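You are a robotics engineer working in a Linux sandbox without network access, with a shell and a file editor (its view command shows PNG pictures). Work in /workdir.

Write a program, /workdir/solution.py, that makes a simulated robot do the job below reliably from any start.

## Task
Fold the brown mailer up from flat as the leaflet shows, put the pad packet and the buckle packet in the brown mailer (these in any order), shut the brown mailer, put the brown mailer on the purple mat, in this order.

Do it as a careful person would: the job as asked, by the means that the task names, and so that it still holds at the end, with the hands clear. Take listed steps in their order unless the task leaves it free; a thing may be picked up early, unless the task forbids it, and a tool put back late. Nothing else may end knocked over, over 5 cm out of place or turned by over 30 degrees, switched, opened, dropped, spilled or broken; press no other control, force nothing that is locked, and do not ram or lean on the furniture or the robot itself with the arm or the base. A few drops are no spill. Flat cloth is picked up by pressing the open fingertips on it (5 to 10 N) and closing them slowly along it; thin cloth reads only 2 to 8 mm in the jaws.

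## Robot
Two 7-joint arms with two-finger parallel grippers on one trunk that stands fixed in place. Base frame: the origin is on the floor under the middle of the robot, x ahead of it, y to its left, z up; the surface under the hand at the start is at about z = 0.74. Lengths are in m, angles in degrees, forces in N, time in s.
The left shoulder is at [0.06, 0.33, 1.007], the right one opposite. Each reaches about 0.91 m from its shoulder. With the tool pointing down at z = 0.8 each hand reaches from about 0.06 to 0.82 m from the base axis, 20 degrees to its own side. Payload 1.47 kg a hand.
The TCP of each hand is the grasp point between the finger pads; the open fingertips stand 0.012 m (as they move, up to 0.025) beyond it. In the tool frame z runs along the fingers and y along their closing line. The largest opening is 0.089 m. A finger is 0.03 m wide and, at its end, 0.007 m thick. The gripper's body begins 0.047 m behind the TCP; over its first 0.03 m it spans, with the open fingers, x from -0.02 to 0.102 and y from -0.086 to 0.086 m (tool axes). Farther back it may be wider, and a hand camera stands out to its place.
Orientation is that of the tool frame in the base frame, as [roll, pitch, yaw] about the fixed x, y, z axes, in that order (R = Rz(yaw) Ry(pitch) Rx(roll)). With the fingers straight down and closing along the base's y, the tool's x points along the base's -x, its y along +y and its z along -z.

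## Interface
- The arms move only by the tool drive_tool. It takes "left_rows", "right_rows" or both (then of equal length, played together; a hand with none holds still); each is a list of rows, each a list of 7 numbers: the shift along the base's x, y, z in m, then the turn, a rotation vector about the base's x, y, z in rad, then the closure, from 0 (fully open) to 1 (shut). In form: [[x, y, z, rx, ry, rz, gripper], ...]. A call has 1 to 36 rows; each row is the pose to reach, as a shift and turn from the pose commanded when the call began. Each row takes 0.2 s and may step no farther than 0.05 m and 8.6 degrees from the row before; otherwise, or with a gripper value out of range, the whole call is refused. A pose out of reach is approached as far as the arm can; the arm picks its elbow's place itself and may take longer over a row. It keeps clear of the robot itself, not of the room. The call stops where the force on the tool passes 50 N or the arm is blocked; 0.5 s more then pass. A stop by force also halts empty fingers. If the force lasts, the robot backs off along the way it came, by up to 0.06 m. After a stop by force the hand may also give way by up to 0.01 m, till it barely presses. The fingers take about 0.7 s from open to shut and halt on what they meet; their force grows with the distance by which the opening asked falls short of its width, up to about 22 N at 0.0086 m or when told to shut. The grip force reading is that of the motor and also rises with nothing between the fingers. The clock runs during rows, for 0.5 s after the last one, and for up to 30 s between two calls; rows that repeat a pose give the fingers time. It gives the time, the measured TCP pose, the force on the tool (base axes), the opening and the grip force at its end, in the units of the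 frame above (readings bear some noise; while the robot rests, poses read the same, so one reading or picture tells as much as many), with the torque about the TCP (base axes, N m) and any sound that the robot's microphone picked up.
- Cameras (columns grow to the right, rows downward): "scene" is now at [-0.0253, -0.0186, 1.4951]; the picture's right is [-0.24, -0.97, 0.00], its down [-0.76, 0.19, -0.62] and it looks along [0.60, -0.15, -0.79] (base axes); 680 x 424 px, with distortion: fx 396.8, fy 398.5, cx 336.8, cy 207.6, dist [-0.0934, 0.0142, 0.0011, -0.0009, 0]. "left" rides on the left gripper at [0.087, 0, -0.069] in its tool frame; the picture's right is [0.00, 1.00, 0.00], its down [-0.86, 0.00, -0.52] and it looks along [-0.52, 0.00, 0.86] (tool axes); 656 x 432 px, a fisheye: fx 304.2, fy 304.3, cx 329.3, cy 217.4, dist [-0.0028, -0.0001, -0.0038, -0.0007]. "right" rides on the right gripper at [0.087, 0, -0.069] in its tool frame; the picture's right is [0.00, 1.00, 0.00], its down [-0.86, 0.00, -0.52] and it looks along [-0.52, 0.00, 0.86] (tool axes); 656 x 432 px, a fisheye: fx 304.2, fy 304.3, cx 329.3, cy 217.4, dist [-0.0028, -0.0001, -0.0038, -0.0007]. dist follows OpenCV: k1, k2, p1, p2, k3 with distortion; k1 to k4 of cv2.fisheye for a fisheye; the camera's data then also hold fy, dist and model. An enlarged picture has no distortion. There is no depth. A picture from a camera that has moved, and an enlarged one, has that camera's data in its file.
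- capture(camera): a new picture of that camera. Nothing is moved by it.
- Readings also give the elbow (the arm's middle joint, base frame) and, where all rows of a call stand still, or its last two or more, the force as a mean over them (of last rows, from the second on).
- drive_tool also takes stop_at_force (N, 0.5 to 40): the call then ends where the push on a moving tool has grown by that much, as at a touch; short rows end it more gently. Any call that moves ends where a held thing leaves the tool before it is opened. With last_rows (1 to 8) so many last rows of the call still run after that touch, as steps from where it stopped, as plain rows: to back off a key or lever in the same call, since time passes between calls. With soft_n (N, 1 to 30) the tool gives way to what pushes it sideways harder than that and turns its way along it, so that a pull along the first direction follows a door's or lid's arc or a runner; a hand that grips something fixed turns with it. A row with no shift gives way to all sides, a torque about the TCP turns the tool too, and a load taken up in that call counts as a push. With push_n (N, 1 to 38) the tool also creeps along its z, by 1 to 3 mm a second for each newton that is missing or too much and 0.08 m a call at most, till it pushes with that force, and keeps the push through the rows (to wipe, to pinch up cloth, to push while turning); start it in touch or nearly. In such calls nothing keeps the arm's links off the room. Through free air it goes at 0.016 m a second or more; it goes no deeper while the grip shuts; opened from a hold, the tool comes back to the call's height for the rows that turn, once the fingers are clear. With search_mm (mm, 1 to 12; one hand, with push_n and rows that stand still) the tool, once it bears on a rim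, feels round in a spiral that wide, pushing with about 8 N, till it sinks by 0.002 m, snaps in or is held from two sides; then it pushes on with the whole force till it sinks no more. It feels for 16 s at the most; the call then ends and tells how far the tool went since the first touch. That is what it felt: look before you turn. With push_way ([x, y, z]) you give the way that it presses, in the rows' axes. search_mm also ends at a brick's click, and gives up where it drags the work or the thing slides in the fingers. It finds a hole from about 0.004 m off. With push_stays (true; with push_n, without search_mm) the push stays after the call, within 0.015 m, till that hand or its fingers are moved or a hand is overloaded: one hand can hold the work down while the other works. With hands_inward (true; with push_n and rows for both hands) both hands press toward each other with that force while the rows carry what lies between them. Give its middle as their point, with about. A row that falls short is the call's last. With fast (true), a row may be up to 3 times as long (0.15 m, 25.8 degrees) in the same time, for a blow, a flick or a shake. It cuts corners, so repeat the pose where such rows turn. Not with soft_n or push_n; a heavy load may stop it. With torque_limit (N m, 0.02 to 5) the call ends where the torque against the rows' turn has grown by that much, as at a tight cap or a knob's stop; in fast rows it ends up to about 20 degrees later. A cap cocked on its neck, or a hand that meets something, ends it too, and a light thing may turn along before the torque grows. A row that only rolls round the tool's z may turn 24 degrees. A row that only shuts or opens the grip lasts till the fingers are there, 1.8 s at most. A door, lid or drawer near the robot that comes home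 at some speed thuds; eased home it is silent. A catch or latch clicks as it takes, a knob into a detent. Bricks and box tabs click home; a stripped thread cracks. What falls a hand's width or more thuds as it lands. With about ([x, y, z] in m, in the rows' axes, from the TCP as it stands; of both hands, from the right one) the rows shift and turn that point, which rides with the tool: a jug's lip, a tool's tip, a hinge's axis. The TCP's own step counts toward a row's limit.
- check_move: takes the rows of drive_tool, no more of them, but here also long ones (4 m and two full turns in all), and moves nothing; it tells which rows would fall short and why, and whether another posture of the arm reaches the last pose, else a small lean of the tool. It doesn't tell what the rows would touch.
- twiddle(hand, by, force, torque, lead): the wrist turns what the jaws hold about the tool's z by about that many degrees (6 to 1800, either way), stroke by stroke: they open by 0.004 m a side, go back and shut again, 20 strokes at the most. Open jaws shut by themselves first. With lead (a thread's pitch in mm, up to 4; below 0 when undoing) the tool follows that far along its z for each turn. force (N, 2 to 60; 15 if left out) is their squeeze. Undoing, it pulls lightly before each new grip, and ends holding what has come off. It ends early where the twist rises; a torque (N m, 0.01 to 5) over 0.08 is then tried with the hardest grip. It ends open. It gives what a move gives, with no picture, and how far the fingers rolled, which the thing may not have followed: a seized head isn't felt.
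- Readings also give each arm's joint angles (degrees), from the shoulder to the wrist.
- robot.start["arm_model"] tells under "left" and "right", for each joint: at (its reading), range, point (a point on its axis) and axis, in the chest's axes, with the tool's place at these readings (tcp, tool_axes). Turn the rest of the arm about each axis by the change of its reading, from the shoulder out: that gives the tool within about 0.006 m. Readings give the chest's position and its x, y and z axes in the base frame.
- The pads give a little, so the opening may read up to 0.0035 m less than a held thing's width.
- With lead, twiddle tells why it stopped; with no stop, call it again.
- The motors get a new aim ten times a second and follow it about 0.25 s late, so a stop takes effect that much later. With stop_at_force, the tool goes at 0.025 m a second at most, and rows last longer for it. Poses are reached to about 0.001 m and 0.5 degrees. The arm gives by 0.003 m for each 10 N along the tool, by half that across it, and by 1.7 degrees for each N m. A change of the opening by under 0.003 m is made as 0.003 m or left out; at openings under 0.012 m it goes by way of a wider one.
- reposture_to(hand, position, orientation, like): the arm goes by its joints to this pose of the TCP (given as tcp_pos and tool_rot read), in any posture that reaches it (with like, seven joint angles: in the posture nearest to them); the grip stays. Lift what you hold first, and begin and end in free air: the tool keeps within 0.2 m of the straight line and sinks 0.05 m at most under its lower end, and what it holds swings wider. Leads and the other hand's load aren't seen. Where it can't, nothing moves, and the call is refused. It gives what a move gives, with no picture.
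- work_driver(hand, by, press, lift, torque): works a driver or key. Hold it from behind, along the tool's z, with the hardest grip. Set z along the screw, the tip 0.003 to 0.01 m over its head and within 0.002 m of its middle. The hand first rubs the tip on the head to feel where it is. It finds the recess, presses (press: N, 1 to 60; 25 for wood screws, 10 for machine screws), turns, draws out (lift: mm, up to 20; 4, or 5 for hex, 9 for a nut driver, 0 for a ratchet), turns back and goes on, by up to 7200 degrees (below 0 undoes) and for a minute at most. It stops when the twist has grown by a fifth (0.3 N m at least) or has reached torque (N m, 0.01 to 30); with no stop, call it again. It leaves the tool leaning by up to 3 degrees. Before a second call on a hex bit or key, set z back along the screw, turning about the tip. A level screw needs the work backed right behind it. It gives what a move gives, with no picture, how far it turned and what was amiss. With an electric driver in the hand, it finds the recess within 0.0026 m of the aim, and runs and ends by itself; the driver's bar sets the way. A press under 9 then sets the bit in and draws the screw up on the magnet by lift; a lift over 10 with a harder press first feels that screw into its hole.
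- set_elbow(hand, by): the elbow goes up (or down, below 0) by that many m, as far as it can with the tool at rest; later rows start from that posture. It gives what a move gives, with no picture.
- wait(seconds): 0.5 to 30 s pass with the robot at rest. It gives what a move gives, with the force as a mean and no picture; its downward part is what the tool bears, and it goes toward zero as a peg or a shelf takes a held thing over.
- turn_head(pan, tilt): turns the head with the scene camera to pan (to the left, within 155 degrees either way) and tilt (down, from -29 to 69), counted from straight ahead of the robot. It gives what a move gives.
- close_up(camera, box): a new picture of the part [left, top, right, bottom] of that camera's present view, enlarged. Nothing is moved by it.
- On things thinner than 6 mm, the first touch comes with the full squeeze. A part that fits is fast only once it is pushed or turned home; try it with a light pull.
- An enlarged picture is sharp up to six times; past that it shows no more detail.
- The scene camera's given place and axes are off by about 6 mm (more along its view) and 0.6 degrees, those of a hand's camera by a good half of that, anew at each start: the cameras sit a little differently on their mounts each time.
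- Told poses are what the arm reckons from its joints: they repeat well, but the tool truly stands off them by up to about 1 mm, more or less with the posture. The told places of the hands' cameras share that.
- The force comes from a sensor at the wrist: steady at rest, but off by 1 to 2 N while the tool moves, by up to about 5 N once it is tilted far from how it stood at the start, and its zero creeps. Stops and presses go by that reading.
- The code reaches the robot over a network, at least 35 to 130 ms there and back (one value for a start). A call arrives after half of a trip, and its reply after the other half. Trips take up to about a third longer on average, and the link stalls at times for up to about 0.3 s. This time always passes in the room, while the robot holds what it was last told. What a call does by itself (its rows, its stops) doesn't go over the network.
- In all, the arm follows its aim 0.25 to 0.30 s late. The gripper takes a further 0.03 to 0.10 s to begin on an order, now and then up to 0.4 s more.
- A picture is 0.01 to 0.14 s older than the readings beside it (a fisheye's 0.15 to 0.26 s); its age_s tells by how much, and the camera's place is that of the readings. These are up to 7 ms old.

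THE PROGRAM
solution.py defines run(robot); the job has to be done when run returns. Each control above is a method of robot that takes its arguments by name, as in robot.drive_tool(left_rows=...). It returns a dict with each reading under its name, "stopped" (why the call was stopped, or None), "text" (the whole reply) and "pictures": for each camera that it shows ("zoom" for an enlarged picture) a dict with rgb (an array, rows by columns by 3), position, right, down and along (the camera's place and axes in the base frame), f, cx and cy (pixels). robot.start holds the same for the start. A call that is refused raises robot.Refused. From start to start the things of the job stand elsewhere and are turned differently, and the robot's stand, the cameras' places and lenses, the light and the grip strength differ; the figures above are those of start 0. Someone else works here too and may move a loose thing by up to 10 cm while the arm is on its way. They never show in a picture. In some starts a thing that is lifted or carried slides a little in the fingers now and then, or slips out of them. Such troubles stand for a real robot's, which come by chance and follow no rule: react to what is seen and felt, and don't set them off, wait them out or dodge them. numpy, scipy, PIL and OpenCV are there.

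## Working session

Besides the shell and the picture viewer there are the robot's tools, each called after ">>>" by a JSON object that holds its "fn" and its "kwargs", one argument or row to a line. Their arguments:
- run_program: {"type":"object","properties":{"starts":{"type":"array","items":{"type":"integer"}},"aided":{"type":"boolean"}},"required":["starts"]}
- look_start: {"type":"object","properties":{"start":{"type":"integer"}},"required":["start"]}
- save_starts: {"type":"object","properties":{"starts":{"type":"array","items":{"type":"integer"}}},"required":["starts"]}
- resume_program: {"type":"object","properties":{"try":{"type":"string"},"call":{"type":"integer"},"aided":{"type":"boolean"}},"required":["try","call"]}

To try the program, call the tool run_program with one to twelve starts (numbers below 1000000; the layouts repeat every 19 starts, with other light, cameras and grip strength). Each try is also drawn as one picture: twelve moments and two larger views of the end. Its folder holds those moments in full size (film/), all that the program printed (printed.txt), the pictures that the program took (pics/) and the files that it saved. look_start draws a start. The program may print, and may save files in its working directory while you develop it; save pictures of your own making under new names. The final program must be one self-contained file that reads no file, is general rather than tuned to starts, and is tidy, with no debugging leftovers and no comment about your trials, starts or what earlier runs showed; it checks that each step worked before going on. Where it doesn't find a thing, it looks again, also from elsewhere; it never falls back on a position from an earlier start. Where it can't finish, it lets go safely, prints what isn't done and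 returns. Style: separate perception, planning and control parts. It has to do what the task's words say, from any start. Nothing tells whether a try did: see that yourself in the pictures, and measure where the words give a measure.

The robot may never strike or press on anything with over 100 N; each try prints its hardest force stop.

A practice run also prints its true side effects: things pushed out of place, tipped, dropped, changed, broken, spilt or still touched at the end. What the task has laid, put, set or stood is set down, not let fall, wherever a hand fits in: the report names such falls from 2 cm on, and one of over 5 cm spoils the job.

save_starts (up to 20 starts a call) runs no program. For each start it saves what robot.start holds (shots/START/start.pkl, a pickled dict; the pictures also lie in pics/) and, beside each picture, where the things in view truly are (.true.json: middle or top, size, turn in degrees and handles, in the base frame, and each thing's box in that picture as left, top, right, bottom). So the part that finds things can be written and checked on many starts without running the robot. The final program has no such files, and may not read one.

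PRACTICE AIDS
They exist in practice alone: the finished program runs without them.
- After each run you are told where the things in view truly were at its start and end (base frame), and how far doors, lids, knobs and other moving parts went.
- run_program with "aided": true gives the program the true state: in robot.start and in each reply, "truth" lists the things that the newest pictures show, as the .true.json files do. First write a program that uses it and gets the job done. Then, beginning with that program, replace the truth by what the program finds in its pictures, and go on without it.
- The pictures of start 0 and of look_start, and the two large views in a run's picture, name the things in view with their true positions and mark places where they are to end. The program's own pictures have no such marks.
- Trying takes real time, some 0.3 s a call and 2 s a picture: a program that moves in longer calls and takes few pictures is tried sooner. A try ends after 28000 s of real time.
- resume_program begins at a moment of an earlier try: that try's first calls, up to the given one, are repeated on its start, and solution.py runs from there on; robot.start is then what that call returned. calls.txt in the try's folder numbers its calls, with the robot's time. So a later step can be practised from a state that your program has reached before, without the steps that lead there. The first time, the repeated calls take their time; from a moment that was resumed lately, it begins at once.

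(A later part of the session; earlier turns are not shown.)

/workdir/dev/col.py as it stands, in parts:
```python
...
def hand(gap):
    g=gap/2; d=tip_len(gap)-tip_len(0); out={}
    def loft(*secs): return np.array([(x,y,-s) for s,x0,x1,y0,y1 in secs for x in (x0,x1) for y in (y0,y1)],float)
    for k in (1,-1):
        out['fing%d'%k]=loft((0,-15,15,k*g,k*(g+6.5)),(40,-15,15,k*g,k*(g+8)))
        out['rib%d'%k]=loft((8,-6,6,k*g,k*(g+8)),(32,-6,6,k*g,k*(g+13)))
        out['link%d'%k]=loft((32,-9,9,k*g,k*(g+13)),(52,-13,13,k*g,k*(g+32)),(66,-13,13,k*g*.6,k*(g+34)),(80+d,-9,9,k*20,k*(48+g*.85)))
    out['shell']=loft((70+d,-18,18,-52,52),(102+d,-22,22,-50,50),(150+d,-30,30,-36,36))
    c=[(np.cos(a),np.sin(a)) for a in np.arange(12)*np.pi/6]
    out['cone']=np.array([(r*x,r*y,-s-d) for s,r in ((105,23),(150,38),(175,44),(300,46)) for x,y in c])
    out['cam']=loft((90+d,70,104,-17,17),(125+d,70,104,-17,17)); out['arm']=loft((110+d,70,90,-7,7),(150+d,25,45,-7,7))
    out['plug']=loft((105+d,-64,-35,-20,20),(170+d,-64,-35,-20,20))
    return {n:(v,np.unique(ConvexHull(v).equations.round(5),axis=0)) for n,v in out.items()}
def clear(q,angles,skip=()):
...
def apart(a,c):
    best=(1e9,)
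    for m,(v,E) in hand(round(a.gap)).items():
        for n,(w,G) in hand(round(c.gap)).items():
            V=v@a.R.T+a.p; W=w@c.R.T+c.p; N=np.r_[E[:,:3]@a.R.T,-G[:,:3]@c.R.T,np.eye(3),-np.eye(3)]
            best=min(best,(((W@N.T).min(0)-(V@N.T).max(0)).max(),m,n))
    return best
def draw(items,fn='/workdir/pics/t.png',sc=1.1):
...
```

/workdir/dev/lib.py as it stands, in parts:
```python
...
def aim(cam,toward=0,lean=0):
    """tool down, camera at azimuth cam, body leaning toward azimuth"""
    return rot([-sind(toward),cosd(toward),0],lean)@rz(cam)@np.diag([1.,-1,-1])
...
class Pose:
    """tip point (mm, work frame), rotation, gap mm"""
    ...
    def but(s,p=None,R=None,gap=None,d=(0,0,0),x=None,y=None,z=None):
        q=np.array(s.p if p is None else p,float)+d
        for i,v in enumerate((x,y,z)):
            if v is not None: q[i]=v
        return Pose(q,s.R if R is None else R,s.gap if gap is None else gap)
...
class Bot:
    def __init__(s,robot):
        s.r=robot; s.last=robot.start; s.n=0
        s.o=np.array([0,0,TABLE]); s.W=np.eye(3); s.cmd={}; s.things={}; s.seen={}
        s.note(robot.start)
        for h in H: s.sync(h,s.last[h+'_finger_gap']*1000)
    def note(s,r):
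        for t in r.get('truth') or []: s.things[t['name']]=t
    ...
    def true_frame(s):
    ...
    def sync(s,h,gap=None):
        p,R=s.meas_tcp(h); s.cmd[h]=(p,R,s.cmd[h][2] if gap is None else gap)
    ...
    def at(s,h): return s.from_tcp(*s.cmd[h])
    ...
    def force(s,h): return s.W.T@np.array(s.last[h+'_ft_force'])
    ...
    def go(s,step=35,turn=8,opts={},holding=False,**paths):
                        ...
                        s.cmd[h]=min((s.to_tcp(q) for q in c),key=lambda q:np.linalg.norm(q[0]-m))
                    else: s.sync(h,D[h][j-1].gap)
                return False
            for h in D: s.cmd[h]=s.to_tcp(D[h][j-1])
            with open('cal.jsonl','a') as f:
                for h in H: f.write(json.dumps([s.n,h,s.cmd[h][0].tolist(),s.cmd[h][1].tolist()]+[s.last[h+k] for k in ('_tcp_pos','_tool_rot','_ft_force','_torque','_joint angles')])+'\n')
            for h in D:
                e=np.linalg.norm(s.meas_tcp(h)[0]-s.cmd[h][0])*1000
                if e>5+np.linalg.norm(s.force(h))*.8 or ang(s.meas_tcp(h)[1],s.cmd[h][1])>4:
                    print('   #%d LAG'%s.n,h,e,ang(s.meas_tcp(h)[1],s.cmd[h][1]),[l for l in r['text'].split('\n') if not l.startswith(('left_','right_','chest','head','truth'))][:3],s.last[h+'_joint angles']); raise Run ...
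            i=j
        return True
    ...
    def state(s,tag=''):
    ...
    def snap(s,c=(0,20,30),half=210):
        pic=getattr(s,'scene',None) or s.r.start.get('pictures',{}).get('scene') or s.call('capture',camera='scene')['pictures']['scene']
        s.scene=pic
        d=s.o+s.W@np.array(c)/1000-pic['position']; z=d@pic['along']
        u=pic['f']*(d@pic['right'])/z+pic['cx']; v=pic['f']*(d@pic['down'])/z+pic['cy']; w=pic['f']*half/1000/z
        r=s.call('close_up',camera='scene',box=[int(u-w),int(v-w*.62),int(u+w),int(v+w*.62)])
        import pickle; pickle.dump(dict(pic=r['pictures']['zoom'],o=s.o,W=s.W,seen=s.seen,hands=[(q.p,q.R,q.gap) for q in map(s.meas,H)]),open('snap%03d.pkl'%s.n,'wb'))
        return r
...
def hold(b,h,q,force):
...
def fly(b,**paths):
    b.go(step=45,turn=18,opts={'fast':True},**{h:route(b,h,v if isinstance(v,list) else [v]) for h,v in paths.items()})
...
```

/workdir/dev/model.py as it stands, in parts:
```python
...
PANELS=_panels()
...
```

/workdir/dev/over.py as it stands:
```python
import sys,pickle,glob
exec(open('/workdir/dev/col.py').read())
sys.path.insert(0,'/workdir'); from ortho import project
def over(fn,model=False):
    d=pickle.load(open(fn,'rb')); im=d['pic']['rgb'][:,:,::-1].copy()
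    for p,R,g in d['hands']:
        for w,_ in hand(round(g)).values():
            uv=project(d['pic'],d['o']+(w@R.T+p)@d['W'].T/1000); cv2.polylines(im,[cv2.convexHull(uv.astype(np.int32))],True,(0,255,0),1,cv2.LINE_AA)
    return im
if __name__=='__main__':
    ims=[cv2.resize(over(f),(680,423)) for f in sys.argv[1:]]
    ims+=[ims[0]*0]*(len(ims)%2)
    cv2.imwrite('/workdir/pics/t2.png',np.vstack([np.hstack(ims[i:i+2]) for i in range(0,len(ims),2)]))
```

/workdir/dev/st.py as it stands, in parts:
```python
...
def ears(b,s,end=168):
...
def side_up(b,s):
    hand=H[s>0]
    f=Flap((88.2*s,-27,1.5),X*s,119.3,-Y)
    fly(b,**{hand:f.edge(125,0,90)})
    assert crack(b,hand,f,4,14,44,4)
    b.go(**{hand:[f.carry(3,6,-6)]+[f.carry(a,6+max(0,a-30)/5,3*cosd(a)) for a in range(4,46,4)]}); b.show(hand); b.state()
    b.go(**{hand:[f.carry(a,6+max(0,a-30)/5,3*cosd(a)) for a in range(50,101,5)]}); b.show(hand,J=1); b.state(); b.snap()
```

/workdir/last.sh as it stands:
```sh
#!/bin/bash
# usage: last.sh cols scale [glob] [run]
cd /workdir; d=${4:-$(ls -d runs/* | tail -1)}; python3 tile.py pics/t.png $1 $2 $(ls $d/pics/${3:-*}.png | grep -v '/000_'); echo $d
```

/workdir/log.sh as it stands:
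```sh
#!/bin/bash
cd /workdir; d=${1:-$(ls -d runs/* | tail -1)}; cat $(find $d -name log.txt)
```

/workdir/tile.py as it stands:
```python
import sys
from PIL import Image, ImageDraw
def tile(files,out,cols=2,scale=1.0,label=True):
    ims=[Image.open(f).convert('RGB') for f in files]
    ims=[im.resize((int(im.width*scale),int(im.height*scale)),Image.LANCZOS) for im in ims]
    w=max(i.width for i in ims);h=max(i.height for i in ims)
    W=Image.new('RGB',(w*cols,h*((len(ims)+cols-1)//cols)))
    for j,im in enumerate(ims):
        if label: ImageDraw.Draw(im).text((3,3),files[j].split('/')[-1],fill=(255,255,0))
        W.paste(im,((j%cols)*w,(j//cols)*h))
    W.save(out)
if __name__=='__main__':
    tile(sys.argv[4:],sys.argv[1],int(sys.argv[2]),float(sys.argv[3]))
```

>>> {"fn": "resume_program", "kwargs": {
  "try": "028_start10",
  "call": 54,
  "aided": true
}}

```text
start 10: the program ran to its end; ended at 138 s after 15 calls; force stops 0; side effects: none; picture: runs/029_start10/film.png
truly, at the start (base frame, m): brown mailer middle [0.483, 0.019, 0.741], turned -103.0 degrees; pad packet middle [0.728, 0.32, 0.748], turned -75.0 degrees; brown mailer inside top [0.486, 0.018, 0.743], turned -103.0 degrees; buckle packet middle [0.71, 0.427, 0.748], turned -177.0 degrees; purple mat top [0.57, -0.35, 0.742], turned -90.0 degrees; brown mailer right wall top middle [0.449, -0.126, 0.741], turned to -0.0 degrees (shut 90.0, open 0.0); brown mailer right outer wall middle [0.456, -0.095, 0.741], turned to -0.0 degrees (shut 90.0, open 0.0); brown mailer right inner wall middle [0.441, -0.156, 0.741], turned to -0.0 degrees (shut 90.0, open 0.0); brown mailer right front ear middle [0.382, -0.068, 0.741], turned to -0.0 degrees (shut 90.0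, open 0.0); brown mailer right back ear middle [0.535, -0.104, 0.741], turned to 0.0 degrees (shut 90.0, open 0.0); brown mailer front wall middle [0.405, 0.037, 0.741], turned to 0.0 degrees (shut 90.0, open 0.0); brown mailer back wall middle [0.561, 0.0, 0.741], turned to -0.0 degrees (shut 90.0, open 0.0); brown mailer right lid wing middle [0.615, -0.113, 0.741], turned to 0.0 degrees (shut 90.0, open 0.0); lamp box middle [0.46, 0.771, 0.761], turned -3.0 degrees; brown mailer lid middle [0.637, -0.017, 0.741], turned to -0.0 degrees (shut 90.0, open 0.0); pad box middle [0.46, 0.859, 0.756], turned -2.0 degrees
truly, at the end (base frame, m): brown mailer middle [0.478, 0.039, 0.742], turned -90.0 degrees; pad packet middle [0.728, 0.32, 0.748], turned -75.0 degrees; brown mailer inside top [0.482, 0.039, 0.743], turned -90.0 degrees; buckle packet middle [0.71, 0.427, 0.748], turned -177.0 degrees; purple mat top [0.57, -0.35, 0.742], turned -90.0 degrees; brown mailer left inner wall middle [0.479, 0.219, 0.742], turned to 0.2 degrees (shut 90.0, open 0.0); brown mailer left wall top middle [0.478, 0.188, 0.742], turned to -0.2 degrees (shut 90.0, open 0.0); brown mailer left outer wall middle [0.478, 0.156, 0.742], turned to 0.0 degrees (shut 90.0, open 0.0); brown mailer left back ear middle [0.54, 0.142, 0.769], turned to -32.6 degrees (shut 90.0, open 0.0); brown mailer left front ear middle [0.409, 0.143, 0.766], turned to -34.0 degrees (shut 90.0, open 0.0); brown mailer left lid wing middle [0.523, 0.136, 0.849], turned to -1.1 degrees (shut 90.0, open 0.0); brown mailer right inner wall middle [0.477, -0.141, 0.742], turned to 0.2 degrees (shut 90.0, open 0.0); brown mailer right lid wing middle [0.521, -0.059, 0.849], turned to 0.5 degrees (shut 90.0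, open 0.0); brown mailer right wall top middle [0.477, -0.11, 0.742], turned to -0.2 degrees (shut 90.0, open 0.0); brown mailer back wall middle [0.528, 0.038, 0.77], turned to 93.2 degrees (shut 90.0, open 0.0); brown mailer front wall middle [0.421, 0.039, 0.769], turned to 78.8 degrees (shut 90.0, open 0.0)
truly, parts that move: brown mailer right wall top turns from 90 (shut) to 0 (open) degrees: -0 at the start, -0.3 to -0 on the way, -0.2 at the end; brown mailer right outer wall turns from 90 (shut) to 0 (open) degrees: -0 at the start, -0 to 0.1 on the way, 0.1 at the end; brown mailer right inner wall turns from 90 (shut) to 0 (open) degrees: -0 at the start, -0 to 0.3 on the way, 0.2 at the end; brown mailer right front ear turns from 90 (shut) to 0 (open) degrees: -0 at the start, -34.1 to -0 on the way, -34 at the end; brown mailer right back ear turns from 90 (shut) to 0 (open) degrees: 0 at the start, -69.3 to 0.1 on the way, -32.7 at the end; brown mailer front wall turns from 90 (shut) to 0 (open) degrees: 0 at the start, 0 to 90.4 on the way, 78.8 at the end; brown mailer back wall turns from 90 (shut) to 0 (open) degrees: -0 at the start, -0 to 160 on the way, 93.2 at the end; brown mailer right lid wing turns from 90 (shut) to 0 (open) degrees: 0 at the start, -1.3 to 6.7 on the way, 0.5 at the end
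```

```bash
cd /workdir; ./log.sh; ./last.sh 3 0.7 '*zoom' 2>/dev/null; python3 dev/over.py $(ls runs/029*/snap*.pkl | sed -n 3,4p)
```

```text
frame 0.4765 0.0390 -90.59
#0 : F=90 B=81 lid=1 LFe=-34 LBe=-12 RBe=-12 Lw=-1 Rw=-1 | box -0.0,0.5,2.0 yaw -91 tilt 0
#1  r cmd 98.0,-5.2,121.0 meas 97.7,-5.6,121.5 g 0.0 F -0.1,0.5,-0.1 J 19,5,10,128,19,41,106
#1 : F=89 B=118 RFe=-34 Rw=2 | box -0.0,0.5,2.0 yaw -91 tilt 0
#2  r cmd 10.0,24.9,44.2 meas 9.4,25.6,45.0 g 0.0 F 0.3,0.7,0.9 J 29,38,9,90,2,62,126
#2 : F=90 B=127 | box -0.0,1.5,2.0 yaw -90 tilt 0
#3  r cmd 10.0,3.6,5.7 meas 8.5,13.0,26.9 g 0.0 F 6.3,2.2,29.6 
#3 : B=149 LBe=-25 RBe=-25 | box -0.0,1.5,1.0 yaw -90 tilt 0
#4  r cmd 10.0,3.6,5.7 meas 8.6,8.7,18.3 g 0.0 F 2.7,1.7,18.1 
#4 : F=79 B=160 lid=-13 LBe=-69 RBe=-69 Rw=0 | box -0.0,1.5,1.0 yaw -90 tilt 0
#7 rel: F=77 B=94 lid=2 LBe=-33 RBe=-33 | box -0.0,1.5,2.0 yaw -90 tilt 0
   #15 LAG left 8.568996603011824 0.49999999999999883 ['time: 137.7', "left joints allow a turn about the tool's z of: [120.0, -310.0]"] [-63.5, 34.7, 62.0, 139.5, 20.9, 27.4, -113.4]
File "solution.py", line 298, in run | File "solution.py", line 174, in unhold | File "solution.py", line 119, in go | RuntimeError: lag | 
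runs/029_start10
```

View /workdir/pics/t2.png

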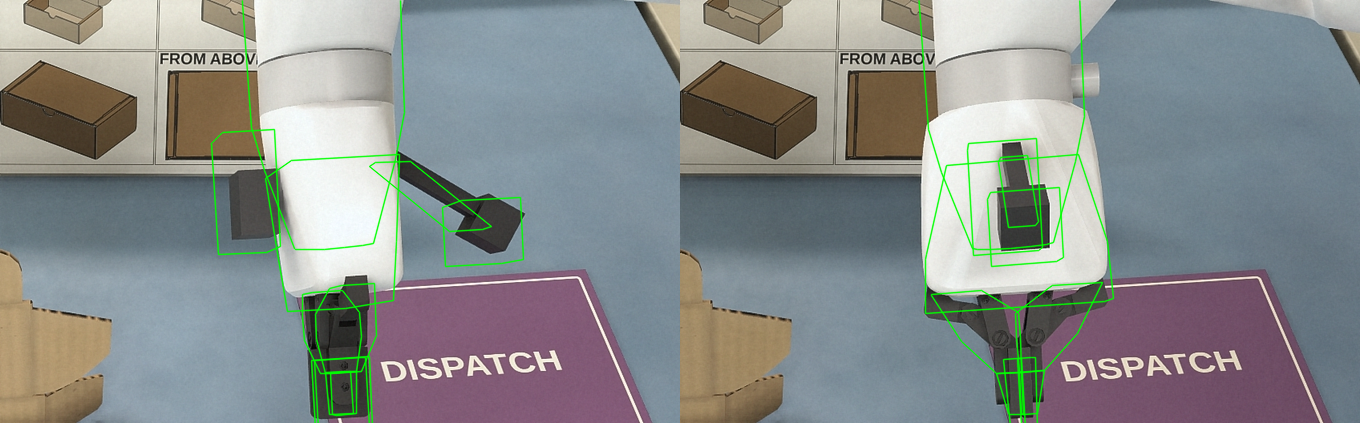

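```bash
cd /workdir/dev; python3 - <<'E'
s=open('lib.py').read()
s=s.replace("if e>5+np.linalg.norm(s.force(h))*.8 or","if h in s.loose:\n                    if np.linalg.norm(s.force(h))<2.5: s.sync(h); s.loose.remove(h)\n                elif e>5+np.linalg.norm(s.force(h))*.8 or")
s=s.replace("        s.note(robot.start)\n","        s.note(robot.start); s.loose={h for h in H if np.linalg.norm(s.force(h))>2.5}\n")
open('lib.py','w').write(s)
s=open('col.py').read()
s=s.replace("loft((105+d,-64,-35,-20,20),(170+d,-64,-35,-20,20))","loft((105+d,-58,-25,-18,18),(145+d,-58,-25,-18,18))").replace("(102+d,-22,22,-50,50),(150+d,-30,30,-36,36))","(102+d,-25,25,-51,51),(160+d,-36,36,-42,42))")
open('col.py','w').write(s)
E
cat > r.py <<'E'
def run(robot):
    b=Bot(robot); b.true_frame(); b.state()
    q=Pose((-45,-3,3),aim(-70,200,28),0)
    fly(b,left=[b.at('left').but(z=70),q.but(z=70,y=-15)]); hold(b,'left',q,18); b.true_frame()
    ears(b,1); b.snap(); b.true_frame()
    side_up(b,1)
E
./mk st.py r.py; tail -1 ../runs/029_start10/calls.txt
```

```text
69 137.7 s drive_tool
```

>>> {"fn": "resume_program", "kwargs": {
  "try": "029_start10",
  "call": 69,
  "aided": true
}}

```text
start 10: the program ran to its end; ended at 193 s after 30 calls; force stops 0; side effects: spares box is still touched; spares box right inner is still touched; picture: runs/030_start10/film.png
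truly, at the start (base frame, m): brown mailer middle [0.483, 0.019, 0.741], turned -103.0 degrees; pad packet middle [0.728, 0.32, 0.748], turned -75.0 degrees; brown mailer inside top [0.486, 0.018, 0.743], turned -103.0 degrees; buckle packet middle [0.71, 0.427, 0.748], turned -177.0 degrees; purple mat top [0.57, -0.35, 0.742], turned -90.0 degrees; brown mailer right wall top middle [0.449, -0.126, 0.741], turned to -0.0 degrees (shut 90.0, open 0.0); brown mailer right outer wall middle [0.456, -0.095, 0.741], turned to -0.0 degrees (shut 90.0, open 0.0); brown mailer right inner wall middle [0.441, -0.156, 0.741], turned to -0.0 degrees (shut 90.0, open 0.0); brown mailer right front ear middle [0.382, -0.068, 0.741], turned to -0.0 degrees (shut 90.0, open 0.0); brown mailer right back ear middle [0.535, -0.104, 0.741], turned to 0.0 degrees (shut 90.0, open 0.0); brown mailer front wall middle [0.405, 0.037, 0.741], turned to 0.0 degrees (shut 90.0, open 0.0); brown mailer back wall middle [0.561, 0.0, 0.741], turned to -0.0 degrees (shut 90.0, open 0.0); brown mailer right lid wing middle [0.615, -0.113, 0.741], turned to 0.0 degrees (shut 90.0, open 0.0); lamp box middle [0.46, 0.771, 0.761], turned -3.0 degrees; brown mailer lid middle [0.637, -0.017, 0.741], turned to -0.0 degrees (shut 90.0, open 0.0); pad box middle [0.46, 0.859, 0.756], turned -2.0 degrees
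truly, at the end (base frame, m): brown mailer middle [0.477, 0.04, 0.741], turned -91.0 degrees; pad packet middle [0.728, 0.32, 0.748], turned -75.0 degrees; brown mailer inside top [0.481, 0.04, 0.743], turned -91.0 degrees; buckle packet middle [0.71, 0.427, 0.748], turned -177.0 degrees; purple mat top [0.57, -0.35, 0.742], turned -90.0 degrees; brown mailer right inner wall middle [0.476, -0.033, 0.83], turned to 9.4 degrees (shut 90.0, open 0.0); brown mailer left outer wall middle [0.479, 0.157, 0.742], turned to 0.1 degrees (shut 90.0, open 0.0); brown mailer front wall middle [0.422, 0.041, 0.769], turned to 82.0 degrees (shut 90.0, open 0.0); brown mailer left front ear middle [0.411, 0.144, 0.767], turned to -34.0 degrees (shut 90.0, open 0.0); brown mailer right wall top middle [0.476, -0.046, 0.802], turned to 16.3 degrees (shut 90.0, open 0.0); brown mailer back wall middle [0.535, 0.039, 0.77], turned to 78.4 degrees (shut 90.0, open 0.0); brown mailer left back ear middle [0.548, 0.143, 0.766], turned to -32.6 degrees (shut 90.0, open 0.0); brown mailer left wall top middle [0.48, 0.189, 0.742], turned to -0.2 degrees (shut 90.0, open 0.0); brown mailer right front ear middle [0.443, -0.043, 0.771], turned to 94.6 degrees (shut 90.0, open 0.0); brown mailer right outer wall middle [0.476, -0.048, 0.77], turned to 91.0 degrees (shut 90.0, open 0.0); brown mailer lid middle [0.55, 0.039, 0.846], turned to 1.0 degrees (shut 90.0, open 0.0)
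truly, parts that move: brown mailer right wall top turns from 90 (shut) to 0 (open) degrees: -0 at the start, -0.2 to 18.9 on the way, 16.3 at the end; brown mailer right outer wall turns from 90 (shut) to 0 (open) degrees: -0 at the start, -0 to 91 on the way, 91 at the end; brown mailer right inner wall turns from 90 (shut) to 0 (open) degrees: -0 at the start, -0 to 14.1 on the way, 9.4 at the end; brown mailer right front ear turns from 90 (shut) to 0 (open) degrees: -0 at the start, -34.1 to 162 on the way, 94.6 at the end; brown mailer right back ear turns from 90 (shut) to 0 (open) degrees: 0 at the start, -69.3 to 160.9 on the way, 92.3 at the end; brown mailer front wall turns from 90 (shut) to 0 (open) degrees: 0 at the start, 0 to 82.8 on the way, 82 at the end; brown mailer back wall turns from 90 (shut) to 0 (open) degrees: -0 at the start, -0 to 160 on the way, 78.4 at the end; brown mailer right lid wing turns from 90 (shut) to 0 (open) degrees: 0 at the start, -1.3 to 2.1 on the way, 0.5 at the end
```

```bash
cd /workdir; ./log.sh; ./last.sh 2 0.9 '*zoom' 2>/dev/null
```

```text
frame 0.4777 0.0387 -90.29
#0 : F=78 B=93 LFe=-34 LBe=-33 RFe=-34 Lw=-1 | box -0.3,0.3,2.0 yaw -90 tilt 0
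#4 hold l cmd -46.5,-6.0,-4.2 meas -43.8,-2.7,3.5 g 0.0 F 0.7,-1.7,17.2 J -31,31,52,144,-6,-1,-142
frame 0.4779 0.0390 -90.34
#7  r cmd 53.0,29.9,20.0 meas 53.3,29.5,20.4 g 0.0 F 0.8,0.0,0.6 J 4,30,21,141,-22,-26,-119
#7 : F=80 B=78 lid=1 RBe=161 | box -1.0,-0.9,1.0 yaw -91 tilt 0
#8 :  | box -1.0,-0.9,1.0 yaw -91 tilt 0
#11 rel: F=79 | box -1.0,-0.9,1.0 yaw -91 tilt 0
#14  r cmd 53.5,-27.6,20.0 meas 53.9,-27.7,20.3 g 0.0 F 0.2,1.4,0.4 J -28,35,52,144,-26,-6,-130
#14 : F=83 RFe=162 RBe=92 | box -1.0,-0.9,1.0 yaw -91 tilt 0
#15 :  | box -1.0,-0.9,1.0 yaw -91 tilt 0
#17 rel: RFe=93 | box -1.0,-0.9,1.0 yaw -91 tilt 0
frame 0.4773 0.0396 -90.59
#21 edge r cmd 174.1,-27.0,2.2 meas 176.0,-26.3,4.2 g 61.2 F 3.7,-0.3,5.7 J -39,30,60,137,-41,31,-127
#22 pre: Rt=1 Ri=1 | box -0.4,-0.3,1.0 yaw -91 tilt 0
#23 a 11 it 5.5 N 3.0: Ro=7 Rt=5 Ri=5 | box -0.4,-0.3,1.0 yaw -91 tilt 0
#24 a 22 it 7.0 N 2.8: Ro=12 Rt=12 Ri=11 | box -0.4,-0.3,1.0 yaw -91 tilt 0
#25 a 33 it 8.5 N 3.4: Ro=19 Rt=15 Ri=14 | box -0.4,-0.3,1.0 yaw -91 tilt 0
#26 a 44 it 9.8 N 3.2: Ro=28 Rt=19 | box -0.4,-0.3,1.0 yaw -91 tilt 0
#27 cracked: Ro=10 Rt=6 Ri=1 | box -0.4,-0.3,1.0 yaw -91 tilt 0
#28  r cmd 142.1,-27.0,78.2 meas 142.6,-27.1,78.9 g 60.4 F 1.6,-0.6,0.2 
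#28 : Ro=32 Rt=15 Ri=9 | box -0.4,-0.3,1.0 yaw -91 tilt 0
#29  r cmd 37.3,-27.0,103.1 meas 38.1,-27.5,102.5 g 60.4 F 1.7,-0.1,0.5 J -25,30,68,120,-31,47,-120
#29 : RFe=94 Ro=91 Rt=16 | box -0.4,-0.3,1.0 yaw -91 tilt 0
runs/030_start10
```

View /workdir/pics/t.png

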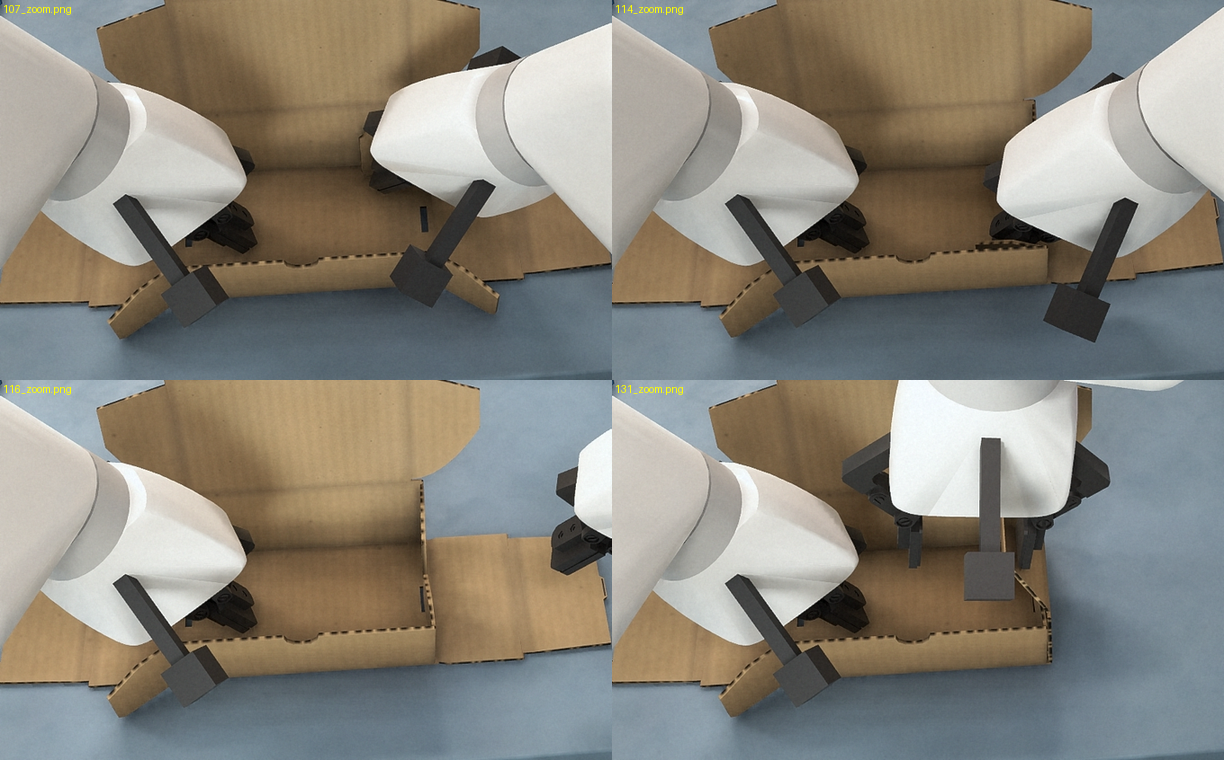

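```bash
cd /workdir; ls; ls runs | tail -5; wc -l dev/*.py
```

```text
__pycache__
dev
dump.py
geo.py
last.sh
log.sh
ortho.py
pics
runs
shots
solution.py
start0
tile.py
026_start10
027_start10
028_start10
029_start10
030_start10
   55 dev/col.py
   23 dev/e1.py
   21 dev/e2.py
   26 dev/e3.py
   16 dev/e4.py
  200 dev/lib.py
   21 dev/model.py
   13 dev/over.py
    6 dev/r.py
   93 dev/st.py
  474 total
```

```bash
cd /workdir; cat dev/lib.py
```

```text
import json, time
import numpy as np
from scipy.spatial.transform import Rotation as Rot
np.set_printoptions(precision=1, suppress=True, linewidth=200)
TABLE=0.74
_print=print
def print(*a):
    with open('log.txt','a') as f: _print(*a,file=f)
def rz(a): return Rot.from_euler('z',a,degrees=True).as_matrix()
def rot(axis,a):
    axis=np.asarray(axis,float); return Rot.from_rotvec(axis/np.linalg.norm(axis)*np.radians(a)).as_matrix()
def cosd(a): return np.cos(np.radians(a))
def sind(a): return np.sin(np.radians(a))
def aim(cam,toward=0,lean=0):
    """tool down, camera at azimuth cam, body leaning toward azimuth"""
    return rot([-sind(toward),cosd(toward),0],lean)@rz(cam)@np.diag([1.,-1,-1])
def tip_len(gap):
    y=gap/2-9.0
    return 59.1+61+np.sqrt(55.0**2-y*y)-150.0
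class Pose:
    """tip point (mm, work frame), rotation, gap mm"""
    def __init__(s,p,R,gap): s.p=np.array(p,float); s.R=np.array(R); s.gap=float(gap)
    def but(s,p=None,R=None,gap=None,d=(0,0,0),x=None,y=None,z=None):
        q=np.array(s.p if p is None else p,float)+d
        for i,v in enumerate((x,y,z)):
            if v is not None: q[i]=v
        return Pose(q,s.R if R is None else R,s.gap if gap is None else gap)
def mix(a,b,t):
    w=Rot.from_matrix(b.R@a.R.T).as_rotvec()
    return Pose(a.p+(b.p-a.p)*t,Rot.from_rotvec(w*t).as_matrix()@a.R,a.gap+(b.gap-a.gap)*t)
def ang(a,b): return np.degrees(Rot.from_matrix(b@a.T).magnitude())
H=('left','right')
def v3(v): return ','.join('%.1f'%a for a in v)
SHORT={'front wall':'F','back wall':'B','lid':'lid','tuck flap':'tuck','left front ear':'LFe','left back ear':'LBe','right front ear':'RFe','right back ear':'RBe','left outer wall':'Lo','left wall top':'Lt','left inner wall':'Li','right outer wall':'Ro','right wall top':'Rt','right inner wall':'Ri','left lid wing':'Lw','right lid wing':'Rw'}
class Bot:
    def __init__(s,robot):
        s.r=robot; s.last=robot.start; s.n=0
        s.o=np.array([0,0,TABLE]); s.W=np.eye(3); s.cmd={}; s.things={}; s.seen={}
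        s.note(robot.start); s.loose={h for h in H if np.linalg.norm(s.force(h))>2.5}
        for h in H: s.sync(h,s.last[h+'_finger_gap']*1000)
    def note(s,r):
        for t in r.get('truth') or []: s.things[t['name']]=t
    def call(s,name,**k):
        r=getattr(s.r,name)(**k); s.n+=1; s.note(r)
        if 'left_tcp_pos' in r: s.last=r
        s.reply=r
        return r
    def frame(s,x,y,yaw): s.o=np.array([x,y,TABLE]); s.W=rz(yaw)
    def true_frame(s):
        T={t['name']:t for t in getattr(s,'reply',s.last)['truth']}
        c=np.array(T['brown mailer']['centre'][:2]);y=np.radians(T['brown mailer']['yaw'])
        piv={'front wall':(0,-51.5),'back wall':(0,51.5),'left outer wall':(-88.2,0),'right outer wall':(88.2,0)}
        flat={'lid':(0,108.3),'tuck flap':(0,208.1),'left wall top':(-145.3,0),'right wall top':(145.3,0),'left inner wall':(-152,0),'right inner wall':(152,0),'left lid wing':(-77,156.7),'right lid wing':(77,156.7)}
        A=[(0,0)];B=[c]
        for n,t in T.items():
            k=n[13:]
            if k in piv: A.append(piv[k]);B.append(t['pivot'][:2])
            if k in flat and t['pivot'][2]<0.7445: A.append(flat[k]);B.append(t['pivot'][:2])
        A=np.array(A)/1000;B=np.array(B);a=A-A.mean(0);b=B-B.mean(0)
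        w=0.0033
        y=np.arctan2((a[:,0]*b[:,1]-a[:,1]*b[:,0]).sum()+w*np.sin(y),(a*b).sum()+w*np.cos(y))
        c=B.mean(0)-rz(np.degrees(y))[:2,:2]@A.mean(0)
        s.frame(c[0],c[1],np.degrees(y)); print('frame %.4f %.4f %.2f'%(c[0],c[1],np.degrees(y)))
    def meas_tcp(s,h): return np.array(s.last[h+'_tcp_pos']),Rot.from_euler('xyz',s.last[h+'_tool_rot'],degrees=True).as_matrix()
    def sync(s,h,gap=None):
        p,R=s.meas_tcp(h); s.cmd[h]=(p,R,s.cmd[h][2] if gap is None else gap)
    def to_tcp(s,q):
        R=s.W@q.R; return s.o+s.W@q.p/1000-R[:,2]*tip_len(q.gap)/1000,R,q.gap
    def from_tcp(s,p,R,g): return Pose(s.W.T@((p-s.o)*1000+R[:,2]*tip_len(g)),s.W.T@R,g)
    def at(s,h): return s.from_tcp(*s.cmd[h])
    def meas(s,h): return s.from_tcp(*s.meas_tcp(h),s.last[h+'_finger_gap']*1000)
    def force(s,h): return s.W.T@np.array(s.last[h+'_ft_force'])
    def rows(s,h,poses):
        p0,R0,_=s.cmd[h]; out=[]
        for q in poses:
            p,R,g=s.to_tcp(q)
            out.append([*map(float,p-p0),*map(float,Rot.from_matrix(R@R0.T).as_rotvec()),float(np.clip(1-g/88.9,0,1))])
        return out
    def dense(s,paths,step,turn):
        n=max(len(v) for v in paths.values()); out={h:[] for h in paths}; cur={h:s.at(h) for h in paths}
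        for i in range(n):
            tg={h:v[min(i,len(v)-1)] for h,v in paths.items()}
            k=max(max(np.linalg.norm(tg[h].p-cur[h].p)/step,ang(cur[h].R,tg[h].R)/turn,abs(tg[h].gap-cur[h].gap)/25) for h in paths)
            k=max(1,int(np.ceil(k-1e-6)))
            for h in paths: out[h]+=[mix(cur[h],tg[h],(j+1)/k) for j in range(k)]
            cur=tg
        return out
    def go(s,step=35,turn=8,opts={},holding=False,**paths):
        paths={h:(v if isinstance(v,list) else [v]) for h,v in paths.items()}
        D=s.dense(paths,step,turn); n=len(next(iter(D.values()))); i=0
        while i<n:
            j=i+1
            while j<min(n,i+36) and all(ang(s.at(h).R,D[h][j].R)<170 for h in D): j+=1
            r=s.call('drive_tool',**{h+'_rows':s.rows(h,D[h][i:j]) for h in D},**opts)
            snd=[l for l in r['text'].split('\n') if 'sound' in l or 'heard' in l or 'click' in l]
            if snd: print('   #%d'%s.n,snd)
            if r['stopped'] and 'left the tool' in r['stopped'] and not holding:
                import re
                k=int(re.search(r'row (\d+)',r['stopped']).group(1)) if 'row ' in r['stopped'] else j-i
                print('   #%d (left the tool, row %d)'%(s.n,k))
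                for h in D: s.sync(h,D[h][i+k-1].gap)
                i+=k-1
                continue
            if r['stopped']:
                if 'stop_at_force' not in opts: print('   #%d STOPPED'%s.n,r['stopped'])
                for h in D:
                    if 'row\'s line' in r['text']:
                        pts=[s.at(h)]+D[h][i:j]; m=s.meas_tcp(h)[0]
                        c=[mix(a,b,t) for a,b in zip(pts,pts[1:]) for t in np.linspace(0,1,41)]
                        s.cmd[h]=min((s.to_tcp(q) for q in c),key=lambda q:np.linalg.norm(q[0]-m))
                    else: s.sync(h,D[h][j-1].gap)
                return False
            for h in D: s.cmd[h]=s.to_tcp(D[h][j-1])
            with open('cal.jsonl','a') as f:
                for h in H: f.write(json.dumps([s.n,h,s.cmd[h][0].tolist(),s.cmd[h][1].tolist()]+[s.last[h+k] for k in ('_tcp_pos','_tool_rot','_ft_force','_torque','_joint angles')])+'\n')
            for h in D:
                e=np.linalg.norm(s.meas_tcp(h)[0]-s.cmd[h][0])*1000
                if h in s.loose:
                    if np.linalg.norm(s.force(h))<2.5: s.sync(h); s.loose.remove(h)
                elif e>5+np.linalg.norm(s.force(h))*.8 or ang(s.meas_tcp(h)[1],s.cmd[h][1])>4:
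                    print('   #%d LAG'%s.n,h,e,ang(s.meas_tcp(h)[1],s.cmd[h][1]),[l for l in r['text'].split('\n') if not l.startswith(('left_','right_','chest','head','truth'))][:3],s.last[h+'_joint angles']); raise RuntimeError('lag')
            i=j
        return True
    def touch(s,h,d,f=3,step=2):
        return not s.go(step=step,opts={'stop_at_force':f},**{h:s.at(h).but(d=d)})
    def jump(s,h,q,like=None):
        p,R,g=s.to_tcp(q)
        k={} if like is None else {'like':list(like)}
        s.call('reposture_to',hand=h,position=list(map(float,p)),orientation=list(map(float,Rot.from_matrix(R).as_euler('xyz',degrees=True))),**k); s.sync(h)
    def state(s,tag=''):
        T={t['name']:t for t in getattr(s,'reply',s.last).get('truth') or []}
        for k,kids,hx,e in (('back wall',('lid','left back ear','right back ear'),51.5,Y),('front wall',('left front ear','right front ear'),51.5,-Y),('right outer wall',('right wall top',),88.2,X),('left outer wall',('left wall top',),88.2,-X)):
            for c in kids:
                if 'brown mailer '+k not in T and 'brown mailer '+c in T and 'brown mailer' in T:
                    p=s.W.T@(np.array(T['brown mailer '+c]['pivot'])-T['brown mailer']['centre'])*1000
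                    T['brown mailer '+k]=s.things['brown mailer '+k]={'now':np.degrees(np.arctan2(p[2],p@e-hx))}
        o=' '.join('%s=%.0f'%(v,T['brown mailer '+k]['now']) for k,v in SHORT.items() if 'brown mailer '+k in T and abs(T['brown mailer '+k]['now']-s.seen.get(k,0))>0.8)
        s.seen.update({k:T['brown mailer '+k]['now'] for k in SHORT if 'brown mailer '+k in T and abs(T['brown mailer '+k]['now']-s.seen.get(k,0))>0.8})
        if 'brown mailer' in T:
            m=T['brown mailer']; o+=' | box %s yaw %.0f tilt %.0f'%(v3(s.W.T@(np.array(m['centre'])-s.o)*1000),m['yaw'],m['tilt'])
        print('#%d %s: %s'%(s.n,tag,o))
    def show(s,h,tag='',J=False):
        m=s.meas(h); print('#%d %s %s cmd %s meas %s g %.1f F %s'%(s.n,tag,h[0],v3(s.at(h).p),v3(m.p),m.gap,v3(s.force(h))),'J '+','.join('%.0f'%a for a in s.last[h+'_joint angles']) if J else '')
    def snap(s,c=(0,20,30),half=210):
        pic=getattr(s,'scene',None) or s.r.start.get('pictures',{}).get('scene') or s.call('capture',camera='scene')['pictures']['scene']
        s.scene=pic
        d=s.o+s.W@np.array(c)/1000-pic['position']; z=d@pic['along']
        u=pic['f']*(d@pic['right'])/z+pic['cx']; v=pic['f']*(d@pic['down'])/z+pic['cy']; w=pic['f']*half/1000/z
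        r=s.call('close_up',camera='scene',box=[int(u-w),int(v-w*.62),int(u+w),int(v+w*.62)])
        import pickle; pickle.dump(dict(pic=r['pictures']['zoom'],o=s.o,W=s.W,seen=s.seen,hands=[(q.p,q.R,q.gap) for q in map(s.meas,H)]),open('snap%03d.pkl'%s.n,'wb'))
        return r
def span(a,c,cam):
    """pad tip edges at points a and c; camera toward azimuth cam"""
    a=np.array(a,float);c=np.array(c,float);y=c-a;g=np.linalg.norm(y);y/=g
    x=np.array([cosd(cam),sind(cam),0.]);x-=y*(x@y);x/=np.linalg.norm(x);z=np.cross(x,y)
    if z[2]>0: y=-y;z=-z
    return Pose((a+c)/2,np.stack([x,y,z],1),g)

X,Y,Z=np.eye(3)
def support(R,n,gap=0):
    m=R.T@n
    return 12*abs(m[0])+(6+gap/2)*abs(m[1])+3*np.hypot(m[0],m[2])-3*m[2]
def against(hinge,e0,n0,R,r,a):
    e=e0*cosd(a)+n0*sind(a); n=n0*cosd(a)-e0*sind(a)
    return Pose(np.array(hinge)+r*e-n*(1.5+support(R,n)),R,0)
def hold(b,h,q,force):
    q=q.but(d=(0,0,support(q.R,-Z,q.gap)))
    b.go(**{h:[q.but(d=(0,0,25)),q.but(d=(0,0,6)),q.but(d=(0,0,1)),q.but(d=(0,0,-3))]})
    for k in range(3):
        F=b.force(h); dz=np.clip((force-F[2])/2.2,-3,5)
        lat=F[:2]*(1+dz/max(F[2]/2.2,2))/2.0
        if abs(dz)<1 and np.hypot(*F[:2])<2: break
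        b.go(**{h:[b.at(h).but(d=(*lat,-dz))]*2})
    b.show(h,'hold',1)
def unhold(b,h,up=30):
    m=b.meas(h); b.go(**{h:[b.at(h).but(p=m.p),b.at(h).but(p=m.p+Z*4),b.at(h).but(p=m.p+Z*up)]})
SIDE={'left':-1,'right':1}
def wrap(a): return (a+180)%360-180
def split(R):
    up=-R[:,2]; toward=np.degrees(np.arctan2(up[1],up[0])); lean=np.degrees(np.arccos(np.clip(up[2],-1,1)))
    x=rot([-sind(toward),cosd(toward),0],-lean)@R[:,0]
    return np.degrees(np.arctan2(x[1],x[0])),lean*np.array([cosd(toward),sind(toward)])
def route(b,h,poses):
    def radial(q):
        d=q.p-b.W.T@(np.array([.06,-.33*SIDE[h],1])-b.o)*1000; return np.degrees(np.arctan2(d[1],d[0]))
    cur=b.at(h); cam,lean=split(cur.R); ref=radial(cur)-SIDE[h]*b.last[h+'_joint angles'][6]; cam=ref+wrap(cam-ref); out=[]
    for q in poses:
        c,l=split(q.R); c=radial(q)+wrap(c-radial(q)); n=int(abs(c-cam)/60)+1
        for t in np.linspace(0,1,n+1)[1:]:
            v=lean+(l-lean)*t; out.append(mix(cur,q,t).but(R=aim(cam+(c-cam)*t,np.degrees(np.arctan2(v[1],v[0])),np.hypot(*v))))
        cur,cam,lean=q,c,l
    return out
def fly(b,**paths):
    b.go(step=45,turn=18,opts={'fast':True},**{h:route(b,h,v if isinstance(v,list) else [v]) for h,v in paths.items()})
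def guard(f):
    def g(robot):
        try: f(robot)
        except Exception:
            import traceback; print(' | '.join(l.strip()[:150] for l in traceback.format_exc().split('\n')[3:] if l.strip().startswith('File') or not l.startswith(' ')))
    return g
```

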